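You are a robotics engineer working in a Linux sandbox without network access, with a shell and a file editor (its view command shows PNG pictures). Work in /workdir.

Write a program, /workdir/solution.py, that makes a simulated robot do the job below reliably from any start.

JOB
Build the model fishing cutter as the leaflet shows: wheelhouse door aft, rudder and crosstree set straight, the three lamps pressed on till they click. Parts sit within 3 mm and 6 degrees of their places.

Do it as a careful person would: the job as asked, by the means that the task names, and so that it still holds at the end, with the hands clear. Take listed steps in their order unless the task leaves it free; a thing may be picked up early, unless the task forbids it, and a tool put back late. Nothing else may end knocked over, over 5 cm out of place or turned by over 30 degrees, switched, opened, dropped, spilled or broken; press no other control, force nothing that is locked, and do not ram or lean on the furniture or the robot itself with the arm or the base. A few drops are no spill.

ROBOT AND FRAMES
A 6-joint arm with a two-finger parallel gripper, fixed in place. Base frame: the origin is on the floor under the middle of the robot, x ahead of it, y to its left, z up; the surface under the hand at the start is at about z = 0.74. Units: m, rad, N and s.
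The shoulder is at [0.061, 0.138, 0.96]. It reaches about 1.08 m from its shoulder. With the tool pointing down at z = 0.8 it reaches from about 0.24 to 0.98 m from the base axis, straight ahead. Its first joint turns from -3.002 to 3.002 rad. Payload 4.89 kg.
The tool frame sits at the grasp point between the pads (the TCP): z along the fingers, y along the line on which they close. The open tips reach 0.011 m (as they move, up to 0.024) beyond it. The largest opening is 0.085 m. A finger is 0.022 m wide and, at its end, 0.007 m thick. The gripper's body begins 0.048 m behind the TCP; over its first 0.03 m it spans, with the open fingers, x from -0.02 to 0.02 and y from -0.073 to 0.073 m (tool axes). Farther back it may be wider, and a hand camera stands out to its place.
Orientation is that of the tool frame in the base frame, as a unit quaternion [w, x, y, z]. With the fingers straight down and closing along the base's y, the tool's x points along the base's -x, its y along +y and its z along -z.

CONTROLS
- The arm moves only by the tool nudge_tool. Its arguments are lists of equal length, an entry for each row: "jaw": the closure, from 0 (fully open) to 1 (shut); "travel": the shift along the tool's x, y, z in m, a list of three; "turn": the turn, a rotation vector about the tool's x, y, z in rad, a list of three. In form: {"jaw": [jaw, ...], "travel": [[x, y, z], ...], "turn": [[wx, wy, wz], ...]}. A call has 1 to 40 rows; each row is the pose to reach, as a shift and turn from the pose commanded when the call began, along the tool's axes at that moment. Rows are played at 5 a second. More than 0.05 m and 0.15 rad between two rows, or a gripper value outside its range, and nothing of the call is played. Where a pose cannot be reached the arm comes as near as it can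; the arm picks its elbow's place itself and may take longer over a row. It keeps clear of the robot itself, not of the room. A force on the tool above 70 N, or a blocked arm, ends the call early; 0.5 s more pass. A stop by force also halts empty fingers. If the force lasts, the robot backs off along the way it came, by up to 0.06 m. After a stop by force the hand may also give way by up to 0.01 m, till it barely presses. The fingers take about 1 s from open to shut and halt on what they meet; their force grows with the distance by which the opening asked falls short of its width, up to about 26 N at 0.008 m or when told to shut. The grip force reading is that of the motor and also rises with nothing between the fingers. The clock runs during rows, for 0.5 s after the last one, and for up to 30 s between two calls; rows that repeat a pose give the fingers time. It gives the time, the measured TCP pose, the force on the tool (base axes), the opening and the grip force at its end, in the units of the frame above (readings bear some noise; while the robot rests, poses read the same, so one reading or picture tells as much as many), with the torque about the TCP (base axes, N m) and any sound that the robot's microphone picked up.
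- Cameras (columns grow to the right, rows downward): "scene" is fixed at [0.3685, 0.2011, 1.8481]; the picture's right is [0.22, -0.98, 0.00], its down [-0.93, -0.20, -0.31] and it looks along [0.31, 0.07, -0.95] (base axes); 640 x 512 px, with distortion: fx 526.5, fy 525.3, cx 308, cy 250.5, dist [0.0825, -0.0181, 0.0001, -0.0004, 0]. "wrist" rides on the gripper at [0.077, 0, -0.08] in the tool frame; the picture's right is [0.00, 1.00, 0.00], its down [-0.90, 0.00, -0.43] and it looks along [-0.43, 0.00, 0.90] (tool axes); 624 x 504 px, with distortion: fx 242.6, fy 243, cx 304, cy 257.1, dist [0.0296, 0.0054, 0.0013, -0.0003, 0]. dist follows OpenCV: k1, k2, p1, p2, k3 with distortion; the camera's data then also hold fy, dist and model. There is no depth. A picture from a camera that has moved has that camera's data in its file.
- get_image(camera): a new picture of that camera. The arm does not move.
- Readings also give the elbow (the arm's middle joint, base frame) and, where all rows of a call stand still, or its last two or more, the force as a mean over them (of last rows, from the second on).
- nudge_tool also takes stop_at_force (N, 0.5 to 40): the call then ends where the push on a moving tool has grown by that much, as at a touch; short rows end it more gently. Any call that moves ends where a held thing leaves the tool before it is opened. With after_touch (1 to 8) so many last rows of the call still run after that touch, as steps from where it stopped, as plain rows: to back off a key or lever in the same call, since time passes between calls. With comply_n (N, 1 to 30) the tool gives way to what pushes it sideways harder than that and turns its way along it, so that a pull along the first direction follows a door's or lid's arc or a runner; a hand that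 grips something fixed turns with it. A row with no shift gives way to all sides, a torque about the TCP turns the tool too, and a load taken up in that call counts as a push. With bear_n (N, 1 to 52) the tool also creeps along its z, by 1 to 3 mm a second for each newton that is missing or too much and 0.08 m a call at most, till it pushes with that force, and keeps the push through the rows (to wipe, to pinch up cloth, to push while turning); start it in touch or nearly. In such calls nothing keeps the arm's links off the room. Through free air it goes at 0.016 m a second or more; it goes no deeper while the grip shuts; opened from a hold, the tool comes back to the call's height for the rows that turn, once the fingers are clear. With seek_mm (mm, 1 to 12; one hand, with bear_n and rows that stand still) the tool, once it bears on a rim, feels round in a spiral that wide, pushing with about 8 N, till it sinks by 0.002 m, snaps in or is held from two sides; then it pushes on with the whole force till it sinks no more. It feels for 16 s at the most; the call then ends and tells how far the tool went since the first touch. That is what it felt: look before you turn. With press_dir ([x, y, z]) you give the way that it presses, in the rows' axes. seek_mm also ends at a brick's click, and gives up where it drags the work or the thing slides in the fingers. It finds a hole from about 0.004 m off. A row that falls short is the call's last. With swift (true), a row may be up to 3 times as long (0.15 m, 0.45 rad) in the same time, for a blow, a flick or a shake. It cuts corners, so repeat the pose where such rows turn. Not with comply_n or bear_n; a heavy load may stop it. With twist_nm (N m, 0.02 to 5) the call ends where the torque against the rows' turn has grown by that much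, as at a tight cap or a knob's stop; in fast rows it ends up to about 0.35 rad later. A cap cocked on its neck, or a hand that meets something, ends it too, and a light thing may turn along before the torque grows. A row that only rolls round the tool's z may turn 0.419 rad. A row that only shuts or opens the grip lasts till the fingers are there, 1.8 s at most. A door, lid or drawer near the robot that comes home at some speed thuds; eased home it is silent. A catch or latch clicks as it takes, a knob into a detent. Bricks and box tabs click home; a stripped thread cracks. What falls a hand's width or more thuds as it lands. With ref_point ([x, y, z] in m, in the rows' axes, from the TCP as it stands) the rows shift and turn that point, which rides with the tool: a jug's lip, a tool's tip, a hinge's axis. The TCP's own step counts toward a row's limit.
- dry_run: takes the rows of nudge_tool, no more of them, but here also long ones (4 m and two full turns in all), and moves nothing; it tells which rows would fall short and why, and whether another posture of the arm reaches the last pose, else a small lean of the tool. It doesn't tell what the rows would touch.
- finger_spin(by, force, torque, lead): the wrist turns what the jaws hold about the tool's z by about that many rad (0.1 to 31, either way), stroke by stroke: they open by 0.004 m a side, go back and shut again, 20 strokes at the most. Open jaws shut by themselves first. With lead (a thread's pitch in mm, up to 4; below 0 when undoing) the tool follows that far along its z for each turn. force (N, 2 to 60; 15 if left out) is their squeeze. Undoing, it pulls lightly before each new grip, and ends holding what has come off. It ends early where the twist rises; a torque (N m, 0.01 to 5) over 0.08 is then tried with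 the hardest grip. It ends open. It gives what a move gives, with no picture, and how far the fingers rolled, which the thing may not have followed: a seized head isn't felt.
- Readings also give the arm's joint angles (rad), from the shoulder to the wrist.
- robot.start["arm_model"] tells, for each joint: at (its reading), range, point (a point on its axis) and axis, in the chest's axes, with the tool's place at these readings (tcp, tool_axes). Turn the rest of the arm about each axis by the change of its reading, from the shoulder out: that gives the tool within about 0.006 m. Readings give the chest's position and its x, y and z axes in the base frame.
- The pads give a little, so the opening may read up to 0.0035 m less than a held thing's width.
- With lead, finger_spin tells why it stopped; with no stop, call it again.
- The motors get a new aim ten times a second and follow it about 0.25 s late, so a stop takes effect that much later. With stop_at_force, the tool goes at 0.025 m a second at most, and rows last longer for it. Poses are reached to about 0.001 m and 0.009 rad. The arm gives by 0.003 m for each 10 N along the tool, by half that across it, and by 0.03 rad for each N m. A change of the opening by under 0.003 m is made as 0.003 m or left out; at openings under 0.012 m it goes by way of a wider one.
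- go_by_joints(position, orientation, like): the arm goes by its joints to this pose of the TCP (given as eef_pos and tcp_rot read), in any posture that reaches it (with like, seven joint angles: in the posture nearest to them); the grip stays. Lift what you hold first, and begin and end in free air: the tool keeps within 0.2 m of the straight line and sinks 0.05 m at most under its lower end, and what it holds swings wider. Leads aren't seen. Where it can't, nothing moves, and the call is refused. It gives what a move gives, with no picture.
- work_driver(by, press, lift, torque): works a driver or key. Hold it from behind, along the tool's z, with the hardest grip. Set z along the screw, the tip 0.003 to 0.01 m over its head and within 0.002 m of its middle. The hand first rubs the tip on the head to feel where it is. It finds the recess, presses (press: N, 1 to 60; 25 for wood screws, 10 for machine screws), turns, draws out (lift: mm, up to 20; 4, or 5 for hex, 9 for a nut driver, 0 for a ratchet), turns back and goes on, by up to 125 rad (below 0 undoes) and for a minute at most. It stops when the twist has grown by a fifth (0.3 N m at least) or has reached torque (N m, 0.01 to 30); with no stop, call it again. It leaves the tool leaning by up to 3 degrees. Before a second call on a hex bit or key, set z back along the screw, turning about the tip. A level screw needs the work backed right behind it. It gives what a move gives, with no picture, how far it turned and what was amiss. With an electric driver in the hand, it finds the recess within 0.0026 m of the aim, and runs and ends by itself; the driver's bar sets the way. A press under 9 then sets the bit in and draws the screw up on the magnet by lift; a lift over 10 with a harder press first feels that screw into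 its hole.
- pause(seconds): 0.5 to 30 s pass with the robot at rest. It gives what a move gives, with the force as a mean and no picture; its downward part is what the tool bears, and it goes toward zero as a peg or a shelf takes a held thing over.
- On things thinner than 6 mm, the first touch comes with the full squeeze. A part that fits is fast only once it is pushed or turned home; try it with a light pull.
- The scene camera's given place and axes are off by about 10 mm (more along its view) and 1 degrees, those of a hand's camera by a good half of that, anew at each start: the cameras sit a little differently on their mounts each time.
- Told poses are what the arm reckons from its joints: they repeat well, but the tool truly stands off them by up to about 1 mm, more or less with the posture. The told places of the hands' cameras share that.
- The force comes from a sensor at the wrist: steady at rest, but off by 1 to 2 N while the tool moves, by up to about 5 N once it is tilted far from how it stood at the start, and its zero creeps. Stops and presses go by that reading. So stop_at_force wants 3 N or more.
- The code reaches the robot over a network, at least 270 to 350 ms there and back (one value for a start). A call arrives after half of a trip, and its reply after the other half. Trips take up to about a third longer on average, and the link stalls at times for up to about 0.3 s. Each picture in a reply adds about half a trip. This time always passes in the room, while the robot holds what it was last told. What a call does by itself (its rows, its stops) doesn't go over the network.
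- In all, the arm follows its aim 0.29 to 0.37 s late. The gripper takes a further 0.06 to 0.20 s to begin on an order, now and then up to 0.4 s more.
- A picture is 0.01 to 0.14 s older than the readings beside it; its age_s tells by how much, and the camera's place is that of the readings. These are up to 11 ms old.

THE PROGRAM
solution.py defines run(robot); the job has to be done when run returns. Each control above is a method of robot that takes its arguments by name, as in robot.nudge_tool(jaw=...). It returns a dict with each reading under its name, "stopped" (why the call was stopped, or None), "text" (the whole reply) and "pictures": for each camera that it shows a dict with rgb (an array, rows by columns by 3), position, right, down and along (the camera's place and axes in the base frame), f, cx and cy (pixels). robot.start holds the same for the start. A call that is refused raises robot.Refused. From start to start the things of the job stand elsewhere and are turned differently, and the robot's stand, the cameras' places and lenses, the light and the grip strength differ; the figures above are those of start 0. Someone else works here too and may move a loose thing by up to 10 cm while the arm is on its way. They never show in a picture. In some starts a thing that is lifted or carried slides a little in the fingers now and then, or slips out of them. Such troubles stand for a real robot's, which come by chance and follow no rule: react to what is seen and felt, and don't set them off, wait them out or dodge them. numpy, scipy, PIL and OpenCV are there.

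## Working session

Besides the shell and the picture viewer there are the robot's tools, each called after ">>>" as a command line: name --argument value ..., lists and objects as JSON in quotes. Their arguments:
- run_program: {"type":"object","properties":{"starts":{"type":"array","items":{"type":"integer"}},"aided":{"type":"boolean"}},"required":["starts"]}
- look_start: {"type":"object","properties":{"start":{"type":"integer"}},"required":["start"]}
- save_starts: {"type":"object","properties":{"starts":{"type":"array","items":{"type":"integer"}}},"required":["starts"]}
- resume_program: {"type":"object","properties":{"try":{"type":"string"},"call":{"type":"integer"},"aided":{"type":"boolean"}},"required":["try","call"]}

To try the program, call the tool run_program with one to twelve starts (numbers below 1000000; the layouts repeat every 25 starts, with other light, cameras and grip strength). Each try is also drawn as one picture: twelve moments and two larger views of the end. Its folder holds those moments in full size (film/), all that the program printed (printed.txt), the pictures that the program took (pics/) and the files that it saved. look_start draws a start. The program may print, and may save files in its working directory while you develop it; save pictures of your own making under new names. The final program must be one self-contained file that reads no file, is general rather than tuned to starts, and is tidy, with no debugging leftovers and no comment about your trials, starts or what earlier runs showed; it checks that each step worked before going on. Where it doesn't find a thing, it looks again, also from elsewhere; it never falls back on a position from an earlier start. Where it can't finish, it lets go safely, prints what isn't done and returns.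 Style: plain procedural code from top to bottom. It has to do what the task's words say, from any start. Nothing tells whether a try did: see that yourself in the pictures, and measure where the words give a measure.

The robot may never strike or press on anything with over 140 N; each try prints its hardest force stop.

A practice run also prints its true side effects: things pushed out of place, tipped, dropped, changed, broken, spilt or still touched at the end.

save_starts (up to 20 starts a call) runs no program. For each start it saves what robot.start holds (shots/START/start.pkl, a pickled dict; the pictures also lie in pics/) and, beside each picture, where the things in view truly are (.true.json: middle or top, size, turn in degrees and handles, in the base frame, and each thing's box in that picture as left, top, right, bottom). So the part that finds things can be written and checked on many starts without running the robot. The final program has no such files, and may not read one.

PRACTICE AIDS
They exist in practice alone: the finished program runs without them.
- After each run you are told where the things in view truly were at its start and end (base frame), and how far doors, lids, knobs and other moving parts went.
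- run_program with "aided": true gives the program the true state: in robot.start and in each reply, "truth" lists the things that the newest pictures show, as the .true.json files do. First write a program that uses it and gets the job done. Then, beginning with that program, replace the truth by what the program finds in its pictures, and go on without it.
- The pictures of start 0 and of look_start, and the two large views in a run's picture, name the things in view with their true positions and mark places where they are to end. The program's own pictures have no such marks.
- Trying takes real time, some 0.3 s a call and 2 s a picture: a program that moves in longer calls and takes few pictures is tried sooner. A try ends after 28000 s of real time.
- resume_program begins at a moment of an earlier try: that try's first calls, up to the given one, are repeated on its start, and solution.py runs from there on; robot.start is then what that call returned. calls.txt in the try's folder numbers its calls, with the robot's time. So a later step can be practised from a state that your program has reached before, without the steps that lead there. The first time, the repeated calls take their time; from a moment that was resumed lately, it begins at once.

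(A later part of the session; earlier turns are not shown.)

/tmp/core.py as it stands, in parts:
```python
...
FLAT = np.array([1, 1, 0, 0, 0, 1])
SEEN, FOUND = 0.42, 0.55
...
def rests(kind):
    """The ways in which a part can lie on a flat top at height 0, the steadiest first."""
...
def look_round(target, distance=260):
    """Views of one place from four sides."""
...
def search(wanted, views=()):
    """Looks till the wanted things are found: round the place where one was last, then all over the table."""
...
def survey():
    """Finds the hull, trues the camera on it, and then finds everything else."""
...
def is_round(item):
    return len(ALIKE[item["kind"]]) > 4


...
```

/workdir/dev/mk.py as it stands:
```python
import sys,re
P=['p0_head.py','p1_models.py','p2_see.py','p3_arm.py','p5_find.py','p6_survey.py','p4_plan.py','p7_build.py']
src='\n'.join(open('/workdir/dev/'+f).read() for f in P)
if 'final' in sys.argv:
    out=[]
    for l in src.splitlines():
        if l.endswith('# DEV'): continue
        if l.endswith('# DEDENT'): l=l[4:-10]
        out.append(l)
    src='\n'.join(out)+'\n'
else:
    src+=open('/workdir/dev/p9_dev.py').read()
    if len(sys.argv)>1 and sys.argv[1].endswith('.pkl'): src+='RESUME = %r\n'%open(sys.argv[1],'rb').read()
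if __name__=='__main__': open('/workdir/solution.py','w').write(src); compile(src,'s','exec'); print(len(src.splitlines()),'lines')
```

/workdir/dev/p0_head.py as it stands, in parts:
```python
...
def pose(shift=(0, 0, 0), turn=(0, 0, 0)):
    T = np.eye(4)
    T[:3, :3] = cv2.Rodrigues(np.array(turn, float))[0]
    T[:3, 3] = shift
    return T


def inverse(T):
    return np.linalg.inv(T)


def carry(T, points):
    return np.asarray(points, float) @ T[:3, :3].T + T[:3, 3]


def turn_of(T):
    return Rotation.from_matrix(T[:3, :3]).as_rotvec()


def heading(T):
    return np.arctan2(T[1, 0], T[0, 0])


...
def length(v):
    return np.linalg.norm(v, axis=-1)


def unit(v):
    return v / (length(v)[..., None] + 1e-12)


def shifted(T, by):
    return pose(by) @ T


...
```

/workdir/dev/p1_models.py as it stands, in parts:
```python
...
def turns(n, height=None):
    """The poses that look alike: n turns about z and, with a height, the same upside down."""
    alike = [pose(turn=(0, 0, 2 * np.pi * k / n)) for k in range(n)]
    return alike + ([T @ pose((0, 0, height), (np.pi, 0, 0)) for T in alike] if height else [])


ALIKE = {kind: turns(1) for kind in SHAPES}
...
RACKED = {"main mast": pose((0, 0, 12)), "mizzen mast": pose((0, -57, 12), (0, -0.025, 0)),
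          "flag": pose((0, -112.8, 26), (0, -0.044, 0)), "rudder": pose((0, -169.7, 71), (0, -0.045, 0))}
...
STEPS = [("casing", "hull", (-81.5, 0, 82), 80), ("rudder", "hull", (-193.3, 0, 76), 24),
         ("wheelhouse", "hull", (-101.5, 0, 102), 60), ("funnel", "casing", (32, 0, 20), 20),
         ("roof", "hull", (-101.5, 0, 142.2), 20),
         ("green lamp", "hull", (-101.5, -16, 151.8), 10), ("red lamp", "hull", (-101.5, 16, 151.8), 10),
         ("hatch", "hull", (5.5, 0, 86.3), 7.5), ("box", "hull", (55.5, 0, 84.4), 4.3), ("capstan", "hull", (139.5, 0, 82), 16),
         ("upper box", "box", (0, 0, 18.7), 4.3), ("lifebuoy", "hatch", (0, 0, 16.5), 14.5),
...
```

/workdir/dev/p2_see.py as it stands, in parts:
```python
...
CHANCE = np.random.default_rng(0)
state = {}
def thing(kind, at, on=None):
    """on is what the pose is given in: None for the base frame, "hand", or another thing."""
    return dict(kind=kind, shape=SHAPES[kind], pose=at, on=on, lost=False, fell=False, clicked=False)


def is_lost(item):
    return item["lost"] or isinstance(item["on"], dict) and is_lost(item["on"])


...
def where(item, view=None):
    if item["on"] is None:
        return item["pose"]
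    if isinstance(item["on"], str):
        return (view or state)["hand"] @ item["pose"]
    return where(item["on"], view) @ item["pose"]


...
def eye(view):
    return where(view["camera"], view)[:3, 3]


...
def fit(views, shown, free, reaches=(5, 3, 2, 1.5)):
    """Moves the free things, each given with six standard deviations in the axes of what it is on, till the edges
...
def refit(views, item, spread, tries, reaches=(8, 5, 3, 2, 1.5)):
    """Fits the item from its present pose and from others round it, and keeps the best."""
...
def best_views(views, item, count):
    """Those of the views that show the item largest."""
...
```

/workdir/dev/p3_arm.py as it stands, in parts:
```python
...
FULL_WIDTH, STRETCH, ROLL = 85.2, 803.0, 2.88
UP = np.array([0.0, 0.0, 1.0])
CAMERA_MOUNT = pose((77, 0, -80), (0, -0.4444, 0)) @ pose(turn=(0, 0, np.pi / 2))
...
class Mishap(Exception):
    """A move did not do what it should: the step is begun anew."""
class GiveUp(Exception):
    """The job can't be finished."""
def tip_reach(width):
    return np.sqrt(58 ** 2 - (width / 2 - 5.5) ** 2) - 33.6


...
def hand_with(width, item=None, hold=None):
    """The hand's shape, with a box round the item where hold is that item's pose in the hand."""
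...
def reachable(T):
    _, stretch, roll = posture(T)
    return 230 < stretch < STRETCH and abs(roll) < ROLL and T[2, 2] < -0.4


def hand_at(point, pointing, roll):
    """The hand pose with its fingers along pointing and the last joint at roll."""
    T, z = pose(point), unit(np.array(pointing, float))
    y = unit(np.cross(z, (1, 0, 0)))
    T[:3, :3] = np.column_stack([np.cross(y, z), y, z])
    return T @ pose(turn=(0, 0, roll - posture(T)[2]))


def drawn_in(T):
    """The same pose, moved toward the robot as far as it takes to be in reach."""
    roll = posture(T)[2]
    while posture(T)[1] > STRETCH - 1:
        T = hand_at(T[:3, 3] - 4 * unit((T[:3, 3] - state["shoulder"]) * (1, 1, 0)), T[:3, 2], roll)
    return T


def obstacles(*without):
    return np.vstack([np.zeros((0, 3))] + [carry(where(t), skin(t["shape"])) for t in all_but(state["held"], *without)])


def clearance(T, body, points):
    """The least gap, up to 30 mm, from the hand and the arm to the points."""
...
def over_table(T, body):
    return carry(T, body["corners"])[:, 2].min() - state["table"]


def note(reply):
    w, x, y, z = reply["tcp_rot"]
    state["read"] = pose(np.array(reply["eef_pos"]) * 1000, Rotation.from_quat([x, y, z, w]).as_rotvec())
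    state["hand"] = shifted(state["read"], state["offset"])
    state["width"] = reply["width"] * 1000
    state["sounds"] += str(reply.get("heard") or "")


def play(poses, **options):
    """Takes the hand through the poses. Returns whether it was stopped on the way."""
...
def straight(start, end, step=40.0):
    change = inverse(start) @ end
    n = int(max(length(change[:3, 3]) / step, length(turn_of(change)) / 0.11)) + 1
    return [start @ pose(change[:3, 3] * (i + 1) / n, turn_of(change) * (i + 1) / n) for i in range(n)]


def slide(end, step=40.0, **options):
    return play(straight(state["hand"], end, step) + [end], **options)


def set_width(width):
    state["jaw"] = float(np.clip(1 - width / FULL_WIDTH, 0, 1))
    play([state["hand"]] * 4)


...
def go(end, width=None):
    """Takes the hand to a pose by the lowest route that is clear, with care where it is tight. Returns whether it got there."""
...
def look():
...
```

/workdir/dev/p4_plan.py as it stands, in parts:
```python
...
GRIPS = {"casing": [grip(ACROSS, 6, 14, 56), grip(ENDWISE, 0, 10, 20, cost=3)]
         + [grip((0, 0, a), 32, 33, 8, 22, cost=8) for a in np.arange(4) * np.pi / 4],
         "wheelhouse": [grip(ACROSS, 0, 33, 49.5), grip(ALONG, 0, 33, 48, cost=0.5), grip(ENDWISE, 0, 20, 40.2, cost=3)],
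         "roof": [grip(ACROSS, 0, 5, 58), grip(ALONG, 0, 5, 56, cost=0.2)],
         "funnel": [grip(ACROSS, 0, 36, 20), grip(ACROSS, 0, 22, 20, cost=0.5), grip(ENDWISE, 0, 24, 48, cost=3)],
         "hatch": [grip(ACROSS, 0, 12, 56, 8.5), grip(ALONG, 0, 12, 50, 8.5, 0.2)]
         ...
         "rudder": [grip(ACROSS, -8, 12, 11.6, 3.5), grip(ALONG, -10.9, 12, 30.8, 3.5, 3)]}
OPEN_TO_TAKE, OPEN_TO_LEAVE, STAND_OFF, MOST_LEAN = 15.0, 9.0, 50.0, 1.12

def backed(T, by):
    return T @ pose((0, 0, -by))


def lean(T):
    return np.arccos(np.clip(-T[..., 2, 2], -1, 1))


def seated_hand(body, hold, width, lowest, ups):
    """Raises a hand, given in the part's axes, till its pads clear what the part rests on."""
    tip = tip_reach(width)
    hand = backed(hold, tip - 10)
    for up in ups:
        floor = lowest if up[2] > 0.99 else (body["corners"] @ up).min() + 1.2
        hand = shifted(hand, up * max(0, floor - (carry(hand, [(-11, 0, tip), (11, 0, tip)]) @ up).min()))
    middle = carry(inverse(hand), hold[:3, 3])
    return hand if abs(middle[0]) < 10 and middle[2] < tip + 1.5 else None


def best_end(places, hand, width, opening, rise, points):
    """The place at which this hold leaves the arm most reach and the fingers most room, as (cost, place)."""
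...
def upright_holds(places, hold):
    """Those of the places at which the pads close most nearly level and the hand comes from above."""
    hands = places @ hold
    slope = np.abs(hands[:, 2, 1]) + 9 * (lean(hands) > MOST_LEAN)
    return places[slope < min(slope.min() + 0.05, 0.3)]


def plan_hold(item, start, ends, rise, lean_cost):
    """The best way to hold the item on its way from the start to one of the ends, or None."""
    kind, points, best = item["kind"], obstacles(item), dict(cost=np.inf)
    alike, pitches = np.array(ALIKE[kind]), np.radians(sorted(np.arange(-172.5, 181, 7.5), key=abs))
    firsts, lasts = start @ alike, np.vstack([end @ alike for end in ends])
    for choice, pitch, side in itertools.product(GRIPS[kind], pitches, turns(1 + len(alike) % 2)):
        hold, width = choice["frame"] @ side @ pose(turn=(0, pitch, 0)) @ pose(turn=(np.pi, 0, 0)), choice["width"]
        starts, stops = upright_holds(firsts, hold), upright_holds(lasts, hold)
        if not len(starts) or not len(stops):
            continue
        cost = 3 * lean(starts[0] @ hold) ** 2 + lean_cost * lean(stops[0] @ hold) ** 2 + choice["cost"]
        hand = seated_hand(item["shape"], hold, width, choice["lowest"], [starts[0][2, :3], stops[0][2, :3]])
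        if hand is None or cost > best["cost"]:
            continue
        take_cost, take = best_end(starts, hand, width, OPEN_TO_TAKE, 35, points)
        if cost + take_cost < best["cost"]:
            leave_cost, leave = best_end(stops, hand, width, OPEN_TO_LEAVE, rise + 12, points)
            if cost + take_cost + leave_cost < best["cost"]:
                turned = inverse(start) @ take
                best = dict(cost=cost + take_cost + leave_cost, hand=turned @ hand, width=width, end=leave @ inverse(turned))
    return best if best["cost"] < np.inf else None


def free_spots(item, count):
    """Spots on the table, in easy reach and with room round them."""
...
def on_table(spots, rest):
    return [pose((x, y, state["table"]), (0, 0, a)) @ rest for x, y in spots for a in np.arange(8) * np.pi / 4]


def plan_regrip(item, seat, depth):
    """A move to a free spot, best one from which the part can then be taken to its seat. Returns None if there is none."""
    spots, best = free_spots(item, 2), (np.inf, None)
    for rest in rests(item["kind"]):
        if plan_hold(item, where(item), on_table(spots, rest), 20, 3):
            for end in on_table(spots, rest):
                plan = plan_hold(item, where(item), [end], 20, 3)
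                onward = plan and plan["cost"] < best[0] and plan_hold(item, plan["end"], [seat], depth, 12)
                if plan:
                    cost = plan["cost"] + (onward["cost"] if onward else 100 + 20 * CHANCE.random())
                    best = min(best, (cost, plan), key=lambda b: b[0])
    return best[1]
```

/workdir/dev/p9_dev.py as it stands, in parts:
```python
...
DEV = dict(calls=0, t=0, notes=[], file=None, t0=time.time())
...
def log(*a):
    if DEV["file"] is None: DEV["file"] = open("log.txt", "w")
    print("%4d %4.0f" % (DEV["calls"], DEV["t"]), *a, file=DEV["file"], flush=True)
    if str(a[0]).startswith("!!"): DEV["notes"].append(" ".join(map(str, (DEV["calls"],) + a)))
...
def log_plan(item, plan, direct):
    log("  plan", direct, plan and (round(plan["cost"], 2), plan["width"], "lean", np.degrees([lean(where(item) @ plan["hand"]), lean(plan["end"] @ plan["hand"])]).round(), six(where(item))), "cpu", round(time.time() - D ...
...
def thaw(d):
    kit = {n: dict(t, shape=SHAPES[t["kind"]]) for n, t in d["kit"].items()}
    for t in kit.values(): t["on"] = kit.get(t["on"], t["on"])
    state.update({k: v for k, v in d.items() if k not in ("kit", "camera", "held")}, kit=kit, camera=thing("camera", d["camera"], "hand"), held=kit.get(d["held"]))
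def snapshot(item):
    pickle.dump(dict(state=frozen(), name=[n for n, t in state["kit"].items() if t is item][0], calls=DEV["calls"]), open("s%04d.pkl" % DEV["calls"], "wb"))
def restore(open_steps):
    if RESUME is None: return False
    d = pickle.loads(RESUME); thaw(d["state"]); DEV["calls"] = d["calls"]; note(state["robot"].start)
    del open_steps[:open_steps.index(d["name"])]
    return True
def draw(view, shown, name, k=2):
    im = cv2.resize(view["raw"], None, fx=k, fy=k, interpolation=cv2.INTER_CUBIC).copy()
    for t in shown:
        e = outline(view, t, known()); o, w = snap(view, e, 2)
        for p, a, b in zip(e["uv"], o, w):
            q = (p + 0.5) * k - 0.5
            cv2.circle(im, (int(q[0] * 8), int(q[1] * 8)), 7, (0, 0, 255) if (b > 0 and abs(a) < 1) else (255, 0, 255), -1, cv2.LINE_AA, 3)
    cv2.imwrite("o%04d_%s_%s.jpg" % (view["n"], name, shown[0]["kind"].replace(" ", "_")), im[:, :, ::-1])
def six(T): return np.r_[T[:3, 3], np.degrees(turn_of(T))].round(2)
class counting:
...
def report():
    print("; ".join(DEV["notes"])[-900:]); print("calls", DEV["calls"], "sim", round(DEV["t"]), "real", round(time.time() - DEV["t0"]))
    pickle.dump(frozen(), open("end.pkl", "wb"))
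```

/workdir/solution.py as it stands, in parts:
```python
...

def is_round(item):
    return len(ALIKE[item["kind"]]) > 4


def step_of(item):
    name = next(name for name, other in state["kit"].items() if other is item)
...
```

```bash
cd /workdir/dev; python - <<'E'
def sub(f,a,b):
    s=open(f).read(); assert s.count(a)==1,(f,a,s.count(a)); open(f,'w').write(s.replace(a,b))
sub('p2_see.py','lost=False, fell=False, clicked=False)','lost=False, fell=False, clicked=False, doubt=0.0)')
sub('p4_plan.py','''OPEN_TO_TAKE, OPEN_TO_LEAVE, STAND_OFF, MOST_LEAN = 15.0, 9.0, 50.0, 1.12''','''OPEN_TO_LEAVE, STAND_OFF, MOST_LEAN = 9.0, 50.0, 1.12
BITES = [dict(depth=10, opening=15, cost=0), dict(depth=3.5, opening=7, cost=5)]''')
sub('p4_plan.py','''def seated_hand(body, hold, width, lowest, ups):''','''def seated_hand(body, hold, width, depth, lowest, ups):''')
sub('p4_plan.py','''backed(hold, tip - 10)''','''backed(hold, tip - depth)''')
sub('p4_plan.py','''    for choice, pitch, side in itertools.product(GRIPS[kind], pitches, turns(1 + len(alike) % 2)):
''','''    for bite, choice, pitch, side in itertools.product(BITES, GRIPS[kind], pitches, turns(1 + len(alike) % 2)):
        cost = bite["cost"] + choice["cost"] + item["doubt"] * CHANCE.random()
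        if cost > best["cost"]:
            continue
''')
sub('p4_plan.py','''        cost = 3 * lean(starts[0] @ hold) ** 2 + lean_cost * lean(stops[0] @ hold) ** 2 + choice["cost"]
        hand = seated_hand(item["shape"], hold, width, choice["lowest"], [starts[0][2, :3], stops[0][2, :3]])''','''        cost += 3 * lean(starts[0] @ hold) ** 2 + lean_cost * lean(stops[0] @ hold) ** 2
        hand = seated_hand(item["shape"], hold, width, bite["depth"], choice["lowest"], [starts[0][2, :3], stops[0][2, :3]])''')
sub('p4_plan.py','''best_end(starts, hand, width, OPEN_TO_TAKE, 35, points)''','''best_end(starts, hand, width, bite["opening"], 35, points)''')
sub('p4_plan.py','''hand=turned @ hand, width=width, end=leave @ inverse(turned))''','''hand=turned @ hand, end=leave @ inverse(turned),
                            width=width, opening=bite["opening"])''')
s=open('p4_plan.py').read(); i=s.index('def plan_regrip')
s=s[:i]+'''def plan_regrip(item, seat, depth):
    """A move to a free spot, best one from which the part can then be taken to its seat, or None."""
    spots, best = free_spots(item, 2), None
    for rest in sorted(rests(item["kind"]), key=lambda T: -T[2, 2]):
        if plan_hold(item, where(item), on_table(spots, rest), 20, 3):
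            for end in on_table(spots, rest)[::8 if is_round(item) and abs(rest[2, 2]) > 0.9 else 1]:
                plan = plan_hold(item, where(item), [end], 20, 3)
                if plan and (best is None or plan["cost"] < best["cost"]):
                    onward = plan_hold(item, plan["end"], [seat], depth, 12)
                    plan["cost"] += onward["cost"] if onward else 100 + 20 * CHANCE.random()
                    best = plan if best is None or plan["cost"] < best["cost"] else best
    return best


def plan_move(item, seat, depth):
    """The next move of the part and whether it leads to the seat. A lying part is stood up on the table first, if it can be."""
    plan = plan_hold(item, where(item), [seat], depth, 12)
    lying = abs(where(item)[2, 2]) < 0.85
    detour = plan_regrip(item, seat, depth) if plan is None or lying else None
    if detour and (plan is None or detour["cost"] + 0.5 < plan["cost"]):
        return detour, False
    return plan, True
'''
open('p4_plan.py','w').write(s)
sub('p4_plan.py','''def lean(T):''','''def is_round(item):
    return len(ALIKE[item["kind"]]) > 4


def lean(T):''')
E
cat > p7_build.py <<'E'

# ---------------------------------------------------------------- taking and fitting one part

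IN_HAND, ON_SEAT = np.array([1.0, 0.3, 0.6, 0.01, 0.02, 0.01]), np.array([1.5, 1.5, 1, 0.025, 0.025, 0.06])
HULL_PLAY, NEAR = (1.5, 1.5, 0.5, 0, 0, 0.006), (5, 3, 2, 1.5)
SWIVELS = ("rudder", "flag", "crosstree")


def step_of(item):
    name = next(name for name, other in state["kit"].items() if other is item)
    _, carrier, at, depth = next(step for step in STEPS if step[0] == name)
    return state["kit"][carrier], at, depth


def seat_of(item):
    """Where the part belongs, in the axes of what carries it."""
    carrier, at, _ = step_of(item)
    twist = heading(state["kit"]["hull"]["pose"]) - heading(where(carrier))
    return pose(at, (0, 0, twist * is_round(carrier)))


def places_for(item):
    """Poses off the table at which a part may be: on its way onto its seat, or in the rack."""
    carrier, _, depth = step_of(item)
    places = [shifted(where(carrier) @ seat_of(item), UP * rise) for rise in (0, depth)]
    return places + [where(state["kit"]["rack"]) @ T for kind, T in RACKED.items() if kind == item["kind"]]


def off_seat(item):
    """How far the part is from its seat: sideways, upward, in tilt and in heading."""
    misses = [inverse(where(step_of(item)[0]) @ seat_of(item)) @ where(item) @ S for S in ALIKE[item["kind"]]]
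    miss = min(misses, key=lambda T: length(turn_of(T)))
    return length(miss[:2, 3]), miss[2, 3], np.arccos(min(miss[2, 2], 1)), abs(heading(miss)) * (not is_round(item))


def sits_right(item, slack=0.0):
    sideways, height, tilt, twist = off_seat(item)
    straight_enough = tilt < 0.11 and twist < (0.055 if item["kind"] in SWIVELS else 0.09)
    return straight_enough and sideways < 2.8 + slack and -4 - slack < height < 2.5 + slack


def attach(item, carrier):
    item.update(pose=inverse(where(carrier)) @ where(item) if carrier else where(item), on=carrier)


def lose(item, why):
    item.update(pose=where(item), on=None, lost=True, fell=True)
    raise Mishap(why)


def base_of(item):
    return item if item["on"] is None else base_of(item["on"])


def check_base(view, base):
    """Trues the hull's or the rack's pose on a near view. Returns whether it is still there."""
    last = base["pose"]
    share = fit([view], [base], [(base, HULL_PLAY)], (7,) + NEAR)[0]
    if share < 0.6:
        base["pose"] = last
        share = refit([view], base, FLAT * (6, 6, 0, 0, 0, 0.04), 8)
    log("  base", base["kind"], round(share, 2), six(inverse(last) @ base["pose"]))  # DEV
    if share < 0.5:
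        base.update(pose=last, lost=True)
    return not base["lost"]


def confirm(view, item):
    """Trues a part's pose on a near view, and gives it up for lost if it doesn't show there."""
    if item["on"] and not check_base(view, base_of(item)):
        raise Mishap(f"the {base_of(item)['kind']} has moved")
    last = item["pose"]
    resting = item["on"] is None and carry(last, item["shape"]["corners"])[:, 2].min() < state["table"] + 3
    spread = np.array([3, 3, 0.3, 0, 0, 0.1]) if resting else ON_SEAT
    share = refit([view], item, spread, 1, (8,) * bool(resting) + NEAR)
    if share < FOUND:
        first, item["pose"] = (share, item["pose"]), last
        share, item["pose"] = max(first, (refit([view], item, 2 * spread, 10) - 0.08, item["pose"]), key=lambda b: b[0])
    log("  confirm", item["kind"], round(share, 2), six(inverse(last) @ item["pose"])); draw(view, [item], "confirm")  # DEV
    if share < SEEN:
        item["pose"] = last
        lose(item, f"the {item['kind']} is not where it was")


def take(item, plan):
    """Looks at the part from near by and grips it."""
    width, expected = min(plan["width"] + plan["opening"], FULL_WIDTH), where(item) @ plan["hand"]
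    if not go(backed(expected, STAND_OFF), width):
        lose(item, f"the way to the {item['kind']} is blocked")
    confirm(look(), item)
    grasp = where(item) @ plan["hand"]
    if length(grasp[:3, 3] - expected[:3, 3]) > 6 or length(turn_of(inverse(expected) @ grasp)) > 0.2:
        raise Mishap(f"the {item['kind']} has shifted")
    play(straight(state["hand"], backed(grasp, 35), 5) + straight(backed(grasp, 35), grasp, 4) + [grasp], stop_at_force=6)
    if length(grasp[:3, 3] - state["hand"][:3, 3]) < 3:
        set_width(0)
        if abs(state["width"] - plan["width"] + 0.3) < 3:
            off = carry(inverse(state["hand"]), grasp[:3, 3])
            item.update(pose=shifted(inverse(plan["hand"]), off * (1, 0, 1)), on="hand")
            state.update(held=item, grip=state["width"], hold=item["pose"])
            return
        set_width(width)
    slide(backed(grasp, STAND_OFF), 8)
    lose(item, f"the fingers missed the {item['kind']}")


def lift(item, carrier):
    """Draws the part off what carried it, or up from the table."""
    rise = 35 if carrier is None or carrier["kind"] == "rack" else step_of(item)[2] + 15
    way = UP if carrier is None else where(item)[:3, 2] * np.sign(where(item)[2, 2])
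    slide(drawn_in(shifted(state["hand"], way * rise)), 8 if carrier is None else 4)


def sight(item, carrier):
    """Sees where the seat is and whether the part has slid in the fingers. Returns whether the carrier is still there."""
    view, best = look(), (-1, None)
    if not check_base(view, base_of(carrier)):
        return False
    if carrier["on"]:
        share = refit([view], carrier, ON_SEAT * (1 if "mast" in carrier["kind"] else 0.4), 1, NEAR)
        log("  carrier", carrier["kind"], round(share, 2), six(carrier["pose"]))  # DEV
    for slid in (0, 2.5, 5, 7.5, 10, -2.5):
        if best[0] < 0.65:
            item["pose"] = shifted(state["hold"], -slid * unit(view["hand"][2, :3] * (1, 0, 1)))
            best = max(best, (refit([view], item, IN_HAND, 1, (4, 3, 2, 1.5)) - 0.13 * bool(slid), item["pose"]), key=lambda b: b[0])
    item["pose"] = best[1]
    log("  hover", item["kind"], round(best[0], 2), (carry(item["pose"], item["shape"]["middle"]) - carry(state["hold"], item["shape"]["middle"])).round(1), six(item["pose"] @ inverse(state["hold"]))[3:]); draw(view, [item, carrier], "hover")  # DEV
    return True


def above(item, goal):
    """How far the held part's lower end is from its place at the goal, along the base axes."""
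    foot = np.array([0, 0, 0 if goal[2, 2] > 0 else item["shape"]["corners"][:, 2].max()])
    return carry(where(item), foot) - carry(goal, foot)


def lower(item, goal, depth):
    """Lowers the held part till it touches, slowly at the seat's mouth and bottom. Returns its height over the seat."""
    off = above(item, goal)
    levels = [off[2]]
    while levels[-1] > -10:
        levels.append(levels[-1] - (1 if levels[-1] < 7 or abs(levels[-1] - depth) < 6 else 3.5))
    sideways = off * (1, 1, 0) * (off[2] > depth + 1)
    play([shifted(state["hand"], UP * (level - off[2]) - sideways) for level in levels], stop_at_force=4)
    log("  lowered", above(item, goal))  # DEV
    return above(item, goal)[2]


def push_home(item, goal, depth):
    """Lowers the part into its seat, feeling for the way in if it lands on the rim. Returns whether it went in."""
    enough, state["sounds"] = min(0.48 * depth, 5), ""
    height = lower(item, goal, depth)
    for reach in (2, 4):
        if height > enough:
            play([state["hand"]] * 2, bear_n=8, seek_mm=reach, press_dir=(-state["hand"][2, :3]).tolist())
            log("  sought", above(item, goal))  # DEV
            height = above(item, goal)[2]
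            if enough < height < depth - 1.5:
                height = lower(item, goal, depth)
    if not -7 < height < max(enough, 0.48 * depth):
        return False
    for force in (11, 16, 22, 28) if "lamp" in item["kind"] else ():
        if "snap" not in state["sounds"]:
            way = state["hand"][:3, :3] @ (state["hand"][2, :3] * (0.5, 0.5, 1))
            slide(shifted(state["hand"], -way / way[2] * (force / 2 + 3)), 1, stop_at_force=force)
            log("  pushed", force, above(item, goal), state["sounds"])  # DEV
    item["clicked"] = "snap" in state["sounds"]
    if item["kind"] == "flag" and depth:
        # Drawn aft against its pin, the flag has no room left to droop.
        slide(shifted(state["hand"], -5 * goal[:3, 0]), 0.5, stop_at_force=3)
        log("  drawn", above(item, goal))  # DEV
    return True


def let_go(item, carrier, goal):
    """Opens the fingers, backs off and sees how the part has come to rest."""
    state["held"] = None
    item.update(pose=goal, on=None)
    attach(item, carrier)
    set_width(state["grip"] + OPEN_TO_LEAVE)
    slide(backed(state["hand"], STAND_OFF), 10)
    confirm(look(), item)


def put(item, carrier, seat, depth):
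    """Brings the held part to a pose on the carrier, or on the table, and leaves it there. Returns whether it did."""

    def goal():
        return where(carrier) @ seat if carrier else seat

    def hand_for(rise):
        return shifted(goal(), UP * rise) @ inverse(item["pose"])

    for _ in range(3 if carrier else 1):
        if carrier and is_lost(carrier):
            search([carrier])
        if not reachable(hand_for(depth + 10)) or clearance(hand_for(0), hand_with(state["width"]), obstacles()) < -1:
            return False
        if length(hand_for(depth + 10)[:3, 3] - state["hand"][:3, 3]) > 25 and not go(drawn_in(hand_for(depth + 35))):
            back_off()
            return False
        slide(hand_for(depth + 10), 4, stop_at_force=5)
        if carrier and not sight(item, carrier):
            continue
        slide(hand_for(depth + 5), 3, stop_at_force=5)
        if push_home(item, goal(), depth) if carrier else lower(item, goal(), 0) < 12:
            let_go(item, carrier, goal())
            return True
        slide(shifted(state["hand"], UP * max(depth + 10 - above(item, goal())[2], 5)), 4)
    return False


def back_off():
    slide(drawn_in(shifted(state["hand"], UP * 30)), 10)


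def set_aside(item):
    """Puts the held part down: back in the rack, or on a free spot of the table."""
    hand, item["doubt"] = inverse(item["pose"]), item["doubt"] + 1
    if item["kind"] in RACKED and put(item, state["kit"]["rack"], RACKED[item["kind"]], 22):
        return
    spots, points = free_spots(item, 3), obstacles()
    for rest in sorted(rests(item["kind"]), key=lambda T: -T[2, 2]):
        places = upright_holds(np.vstack([T @ np.array(ALIKE[item["kind"]]) for T in on_table(spots, rest)]), hand)
        place = best_end(places, hand, state["grip"], OPEN_TO_LEAVE, 20, points)[1]
        if place is not None and put(item, None, place, 0):
            return
    spot = hand_at(np.r_[spots[0], state["table"]], -UP, 0)
    go(shifted(spot, UP * (40 - over_table(spot, hand_with(state["width"], item, item["pose"])))))
    slide(shifted(state["hand"], -UP * 50), 2, stop_at_force=4)
    item.update(pose=where(item), on=None, lost=True, fell=True)
    state["held"] = None
    set_width(state["grip"] + 30)
    slide(backed(state["hand"], 70), 12)


def press(item):
    """Presses a lamp down with the shut fingertips."""
    top, points = carry(where(item), (0, 0, 23.7)), obstacles(item)
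    out = unit((top - state["shoulder"]) * (1, 1, 0))
    for tilt, roll in itertools.product((0, 0.2, 0.4, 0.6), (0, 0.8, -0.8, 1.6, -1.6)):
        T = backed(hand_at(top, tilt * out - UP, roll), tip_reach(0))
        if reachable(shifted(T, UP * 30)) and clearance(shifted(T, -UP * 3), hand_with(0), points) > 1.5:
            if go(shifted(T, UP * 30), 0) and not slide(shifted(T, UP * 7), 4, stop_at_force=4):
                state["sounds"] = ""
                if slide(shifted(T, -UP * 6), 1, stop_at_force=4):
                    slide(shifted(state["hand"], -UP * 22), 1, stop_at_force=35)
                log("  pressed", state["hand"][:3, 3] - T[:3, 3], state["sounds"])  # DEV
                item["clicked"] = "snap" in state["sounds"]
            slide(backed(T, STAND_OFF), 8)
            return confirm(look(), item)


def fit_part(item):
    """Brings one part to its seat, and begins anew after each mishap."""
    carrier, _, depth = step_of(item)
    nudged = pressed = 0
    for attempt in range(14):
        log("==", item["kind"], "attempt", attempt); snapshot(item)  # DEV
        try:
            search([carrier, item])
            sideways, height, tilt, twist = off_seat(item)
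            engaged = sideways < 4 and tilt < 0.2 and -4 < height < depth - 1
            log("  off seat", np.round([sideways, height, tilt, twist], 2), item["clicked"])  # DEV
            if engaged:
                attach(item, carrier)
            if engaged and "lamp" in item["kind"]:
                if item["clicked"] or pressed > 1 and height < 1.2:
                    return
                pressed += 1
                press(item)
                continue
            if engaged and sits_right(item):
                return
            plan, direct = plan_move(item, where(carrier) @ seat_of(item), depth)
            log_plan(item, plan, direct)  # DEV
            if plan is None:
                lose(item, f"there is no room to grip the {item['kind']}")
            seat, stood_on = inverse(where(carrier)) @ plan["end"], item["on"]
            take(item, plan)
            if direct and engaged and nudged < 2:
                nudged += 1
                slide(shifted(where(carrier) @ seat, UP * max(height, 1)) @ inverse(item["pose"]), 2, stop_at_force=10)
                push_home(item, where(carrier) @ seat, depth)
                let_go(item, carrier, where(carrier) @ seat)
                continue
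            lift(item, stood_on)
            if not (put(item, carrier, seat, depth) if direct else put(item, None, plan["end"], 0)):
                set_aside(item)
        except Mishap as mishap:
            log("!! mishap:", mishap)  # DEV
            item["doubt"] += 0.5
            back_off()
    raise GiveUp(f"the {item['kind']} would not go in its place")


# ---------------------------------------------------------------- the job


def inspect():
    """Looks at the finished boat from all sides, and returns the names of the parts that are not as they should be."""
    hull, wrong = state["kit"]["hull"], []
    views = look_round(carry(hull["pose"], (-120, 0, 130)), 230) + look_round(carry(hull["pose"], (80, 0, 130)), 230)
    fit(views, [hull], [(hull, HULL_PLAY)])
    for name, *_ in STEPS:
        item = state["kit"][name]
        last, showing = item["pose"], best_views(views, item, 4)
        share = refit(showing, item, ON_SEAT, 1, NEAR) if showing else 1
        if share < FOUND:
            first, item["pose"] = (share, item["pose"]), last
            wide = refit(showing, item, ON_SEAT * (1, 1, 1, 1, 1, 4), 10) - 0.08
            share, item["pose"] = max(first, (wide, item["pose"]), key=lambda b: b[0])
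        log(" inspect", name, len(showing), round(share, 2), np.round(off_seat(item), 2))  # DEV
        if share < 0.38:
            item.update(pose=where(item["on"]) @ last, on=None, lost=True, fell=True)
        if share < 0.38 or not sits_right(item, 1.2):
            wrong.append(name)
    return wrong


def begin(robot):
    kit = {name: thing(name, np.eye(4)) for name in ("hull", "leaflet", "rack")}
    kit.update({name: thing(name.replace("upper ", ""), np.eye(4)) for name, *_ in STEPS})
    for name, item in kit.items():
        item.update(dict(pose=RACKED[name], on=kit["rack"]) if name in RACKED else dict(lost=True))
    state.update(robot=robot, kit=kit, camera=thing("camera", CAMERA_MOUNT, "hand"), table=740.0, gain=np.ones(3, np.float32),
                 shoulder=np.array(robot.start["chest position"]) * 1000 + (60, 0, 0), offset=np.zeros(3),
                 held=None, jaw=0.0, sounds="")
    note(robot.start)


def run(robot):
    robot = counting(robot)  # DEV
    begin(robot)
    open_steps, reason = [step[0] for step in STEPS], "it is not as it should be"
    try:
        if restore(open_steps):  # DEV
            pass  # DEV
        else:  # DEV
            survey()  # DEDENT
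        for _ in range(3):
            while open_steps:
                fit_part(state["kit"][open_steps[0]])
                open_steps.pop(0)
            open_steps = inspect()
            if not open_steps:
                break
    except (GiveUp, Mishap, robot.Refused) as error:
        reason = str(error)
    try:
        if state["held"]:
            set_aside(state["held"])
        go(drawn_in(shifted(state["hand"], UP * max(0, state["table"] + 330 - state["hand"][2, 3]))))
    except (GiveUp, Mishap, robot.Refused) as error:
        print(f"Could not draw back: {error}.")
    print(f"Not done ({reason}): {', '.join(open_steps)}." if open_steps else "The cutter is built.")
    report()  # DEV
E
sed -i 's/kit = {n: dict(t, shape=SHAPES\[t\["kind"\]\])/kit = {n: dict(dict(doubt=0.0), **t, shape=SHAPES[t["kind"]])/' p9_dev.py; python mk.py; cat t13.py
```

```text
1578 lines
exec(open('h.py').read())
for s in map(int,sys.argv[1:]):
    thaw(pickle.load(open('/tmp/state%d.pkl'%s,'rb')))
    out=[]; t0=time.time()
    for name,*_ in STEPS:
        item=state['kit'][name]; carrier,_,depth=step_of(item); txt=name[:8]
        for k in range(3):
            plan=plan_hold(item,where(item),[where(carrier)@seat_of(item)],depth,12)
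            direct=plan is not None; plan=plan or plan_regrip(item,where(carrier)@seat_of(item),depth)
            if plan is None: txt+=' NONE'; break
            txt+=' %s%d/%d(%.1f)'%('' if direct else 'R',*np.degrees([lean(where(item)@plan['hand']),lean(plan['end']@plan['hand'])]).round(),plan['cost'])
            if direct: break
            item.update(pose=plan['end'],on=None)
        item.update(pose=plan['end'] if plan and direct else where(carrier)@seat_of(item),on=None); attach(item,carrier)
        out.append(txt)
    print(s,round(time.time()-t0),' | '.join(out),flush=True)
```

```bash
cd /workdir/dev; python - <<'E'
s=open('t13.py').read()
s=s.replace("""            plan=plan_hold(item,where(item),[where(carrier)@seat_of(item)],depth,12)
            direct=plan is not None; plan=plan or plan_regrip(item,where(carrier)@seat_of(item),depth)
""","""            plan,direct=plan_move(item,where(carrier)@seat_of(item),depth)
""").replace("range(3)","range(4)")
open('t13.py','w').write(s)
E
(timeout 570 python t13.py 0 1 2 3 4 5 > /tmp/a.txt 2>&1 &) ; timeout 570 python t13.py 6 7 8 9 10 11 > /tmp/b.txt 2>&1; sleep 5; cat /tmp/a.txt /tmp/b.txt
```

```text
0 59 casing 0/0(1.3) | rudder 20/23(6.0) | wheelhou 8/8(1.3) | funnel 0/0(0.0) | roof 8/8(0.6) | green la R0/0(7.3) R45/45(4.1) 8/8(0.4) | red lamp R7/8(7.5) R45/45(4.3) 8/8(0.4) | hatch 0/0(1.8) | box 8/8(0.4) | capstan 0/0(0.0) | upper bo 0/0(0.7) | lifebuoy 0/0(0.9) | mizzen m 14/15(1.4) | main mas 8/8(0.3) | flag 12/15(2.3) | crosstre 0/0(0.4) | yellow l R45/45(3.9) 0/0(0.2)
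1 53 casing 30/30(13.5) | rudder 3/0(1.0) | wheelhou 0/0(0.6) | funnel 8/8(0.4) | roof 30/30(4.7) | green la R0/0(8.1) R45/45(4.2) 0/0(0.1) | red lamp R45/45(3.9) 0/0(0.1) | hatch 0/0(2.1) | box 8/8(0.7) | capstan 0/0(0.0) | upper bo 0/0(0.9) | lifebuoy 0/0(0.9) | mizzen m 1/0(0.7) | main mas 0/0(0.0) | flag 3/0(0.8) | crosstre 38/38(7.0) | yellow l R45/45(3.9) 0/0(0.2)
2 82 casing 0/0(1.2) | rudder 3/0(1.1) | wheelhou 0/0(0.9) | funnel 0/0(0.0) | roof 0/0(0.3) | green la R37/52(4.0) 0/0(0.0) | red lamp R45/45(3.8) 0/0(0.1) | hatch 23/23(5.9) | box R0/0(0.8) 8/8(0.5) | capstan 15/15(1.0) | upper bo 8/8(1.9) | lifebuoy 0/0(0.9) | mizzen m 1/0(0.7) | main mas 8/8(0.3) | flag 3/0(0.8) | crosstre 8/8(0.5) | yellow l R45/45(4.2) 8/8(0.5)
3 44 casing 0/0(1.1) | rudder 3/0(1.1) | wheelhou 0/0(0.5) | funnel 0/0(0.1) | roof 0/0(0.9) | green la R45/45(3.8) 0/0(0.1) | red lamp R45/45(3.9) 0/0(0.1) | hatch 0/0(1.9) | box 8/8(1.2) | capstan 0/0(0.2) | upper bo 8/8(1.8) | lifebuoy 0/0(0.9) | mizzen m 1/0(0.7) | main mas 0/0(0.0) | flag 3/0(0.9) | crosstre 0/0(0.6) | yellow l R45/45(4.0) 0/0(0.2)
4 56 casing 0/0(1.4) | rudder 3/0(0.9) | wheelhou 0/0(0.7) | funnel 0/0(0.1) | roof 0/0(0.8) | green la R45/45(4.0) 0/0(0.1) | red lamp R7/7(7.9) R45/45(4.1) 0/0(0.1) | hatch 0/0(2.0) | box 8/8(0.9) | capstan 0/0(0.1) | upper bo 0/0(1.1) | lifebuoy 0/0(1.0) | mizzen m 1/0(0.6) | main mas 0/0(0.0) | flag 3/0(0.7) | crosstre 0/0(0.6) | yellow l R38/52(4.6) 0/0(0.2)
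5 53 casing 0/0(1.8) | rudder 3/0(1.0) | wheelhou 0/0(0.3) | funnel 0/0(0.1) | roof 0/0(0.4) | green la R15/15(13.8) R45/45(4.1) 0/0(0.1) | red lamp R45/45(3.9) 0/0(0.1) | hatch 0/0(3.2) | box 8/8(0.9) | capstan 0/0(0.0) | upper bo 0/0(0.9) | lifebuoy 0/0(0.9) | mizzen m 1/0(0.6) | main mas 0/0(0.0) | flag 3/0(0.7) | crosstre 0/0(0.3) | yellow l R45/45(3.9) 0/0(0.2)
6 76 casing 30/30(6.0) | rudder 3/0(1.0) | wheelhou 0/0(0.3) | funnel 0/0(0.1) | roof 8/8(1.4) | green la R7/7(7.4) R45/45(3.8) 0/0(0.1) | red lamp R7/8(8.2) R45/45(3.9) 0/0(0.1) | hatch 0/0(1.9) | box R8/8(1.8) 8/8(0.6) | capstan 15/15(2.4) | upper bo 30/30(5.3) | lifebuoy 0/0(0.9) | mizzen m 1/0(0.6) | main mas 0/0(0.0) | flag 3/0(0.7) | crosstre 0/0(0.4) | yellow l R45/45(4.0) 0/0(0.2)
7 56 casing 8/8(3.0) | rudder 3/0(1.1) | wheelhou 0/0(0.3) | funnel 0/0(0.1) | roof 0/0(0.6) | green la R45/45(3.9) 0/0(0.1) | red lamp R45/45(4.1) 0/0(0.1) | hatch 15/15(2.7) | box 8/8(0.8) | capstan 0/0(0.0) | upper bo 0/0(1.0) | lifebuoy 0/0(1.2) | mizzen m 1/0(0.7) | main mas 0/0(0.1) | flag 3/0(0.8) | crosstre 15/15(1.4) | yellow l R0/0(7.1) R45/45(4.0) 0/0(0.2)
8 44 casing 8/8(10.1) | rudder 3/0(0.7) | wheelhou 0/0(0.6) | funnel 0/0(0.1) | roof 0/0(0.5) | green la R45/45(4.1) 0/0(0.1) | red lamp R45/45(4.1) 0/0(0.1) | hatch 0/0(1.8) | box 8/8(1.8) | capstan 0/0(0.1) | upper bo 0/0(1.0) | lifebuoy 0/0(0.9) | mizzen m 1/0(0.4) | main mas 0/0(0.0) | flag 3/0(0.5) | crosstre 0/0(0.6) | yellow l R45/45(4.1) 0/0(0.2)
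9 56 casing 0/0(1.0) | rudder 3/0(1.1) | wheelhou 8/8(1.9) | funnel 0/0(0.1) | roof 8/8(1.1) | green la R0/0(7.1) R45/45(3.9) 0/0(0.1) | red lamp R45/45(3.9) 0/0(0.1) | hatch 15/15(2.7) | box 8/8(0.6) | capstan 8/8(0.4) | upper bo 0/0(0.9) | lifebuoy 0/0(0.9) | mizzen m 1/0(0.7) | main mas 0/0(0.0) | flag 3/0(0.8) | crosstre 23/23(3.3) | yellow l R45/45(5.5) 0/0(0.2)
10 64 casing R30/30(10.5) 0/0(0.8) | rudder 3/0(1.1) | wheelhou 8/8(1.8) | funnel 0/0(0.1) | roof 8/8(0.8) | green la R15/15(13.4) R45/45(3.8) 0/0(0.1) | red lamp R45/45(4.0) 0/0(0.1) | hatch 0/0(2.0) | box 8/8(0.8) | capstan 0/0(0.0) | upper bo 0/0(1.0) | lifebuoy 0/0(0.9) | mizzen m 1/0(0.8) | main mas 8/8(0.3) | flag 3/0(0.9) | crosstre 0/0(0.4) | yellow l R45/45(4.3) 0/0(0.2)
11 68 casing 0/0(1.1) | rudder 3/0(1.0) | wheelhou 0/0(0.3) | funnel 0/0(0.1) | roof 0/0(0.7) | green la R0/0(7.8) R45/45(4.2) 0/0(0.1) | red lamp R45/45(4.0) 0/0(0.1) | hatch 0/0(2.0) | box 0/0(0.9) | capstan 0/0(0.0) | upper bo 0/0(0.9) | lifebuoy 8/8(1.4) | mizzen m 1/0(0.6) | main mas 0/0(0.0) | flag 3/0(0.7) | crosstre 0/0(0.4) | yellow l R7/7(7.0) R45/45(3.9) 0/0(0.2)
```

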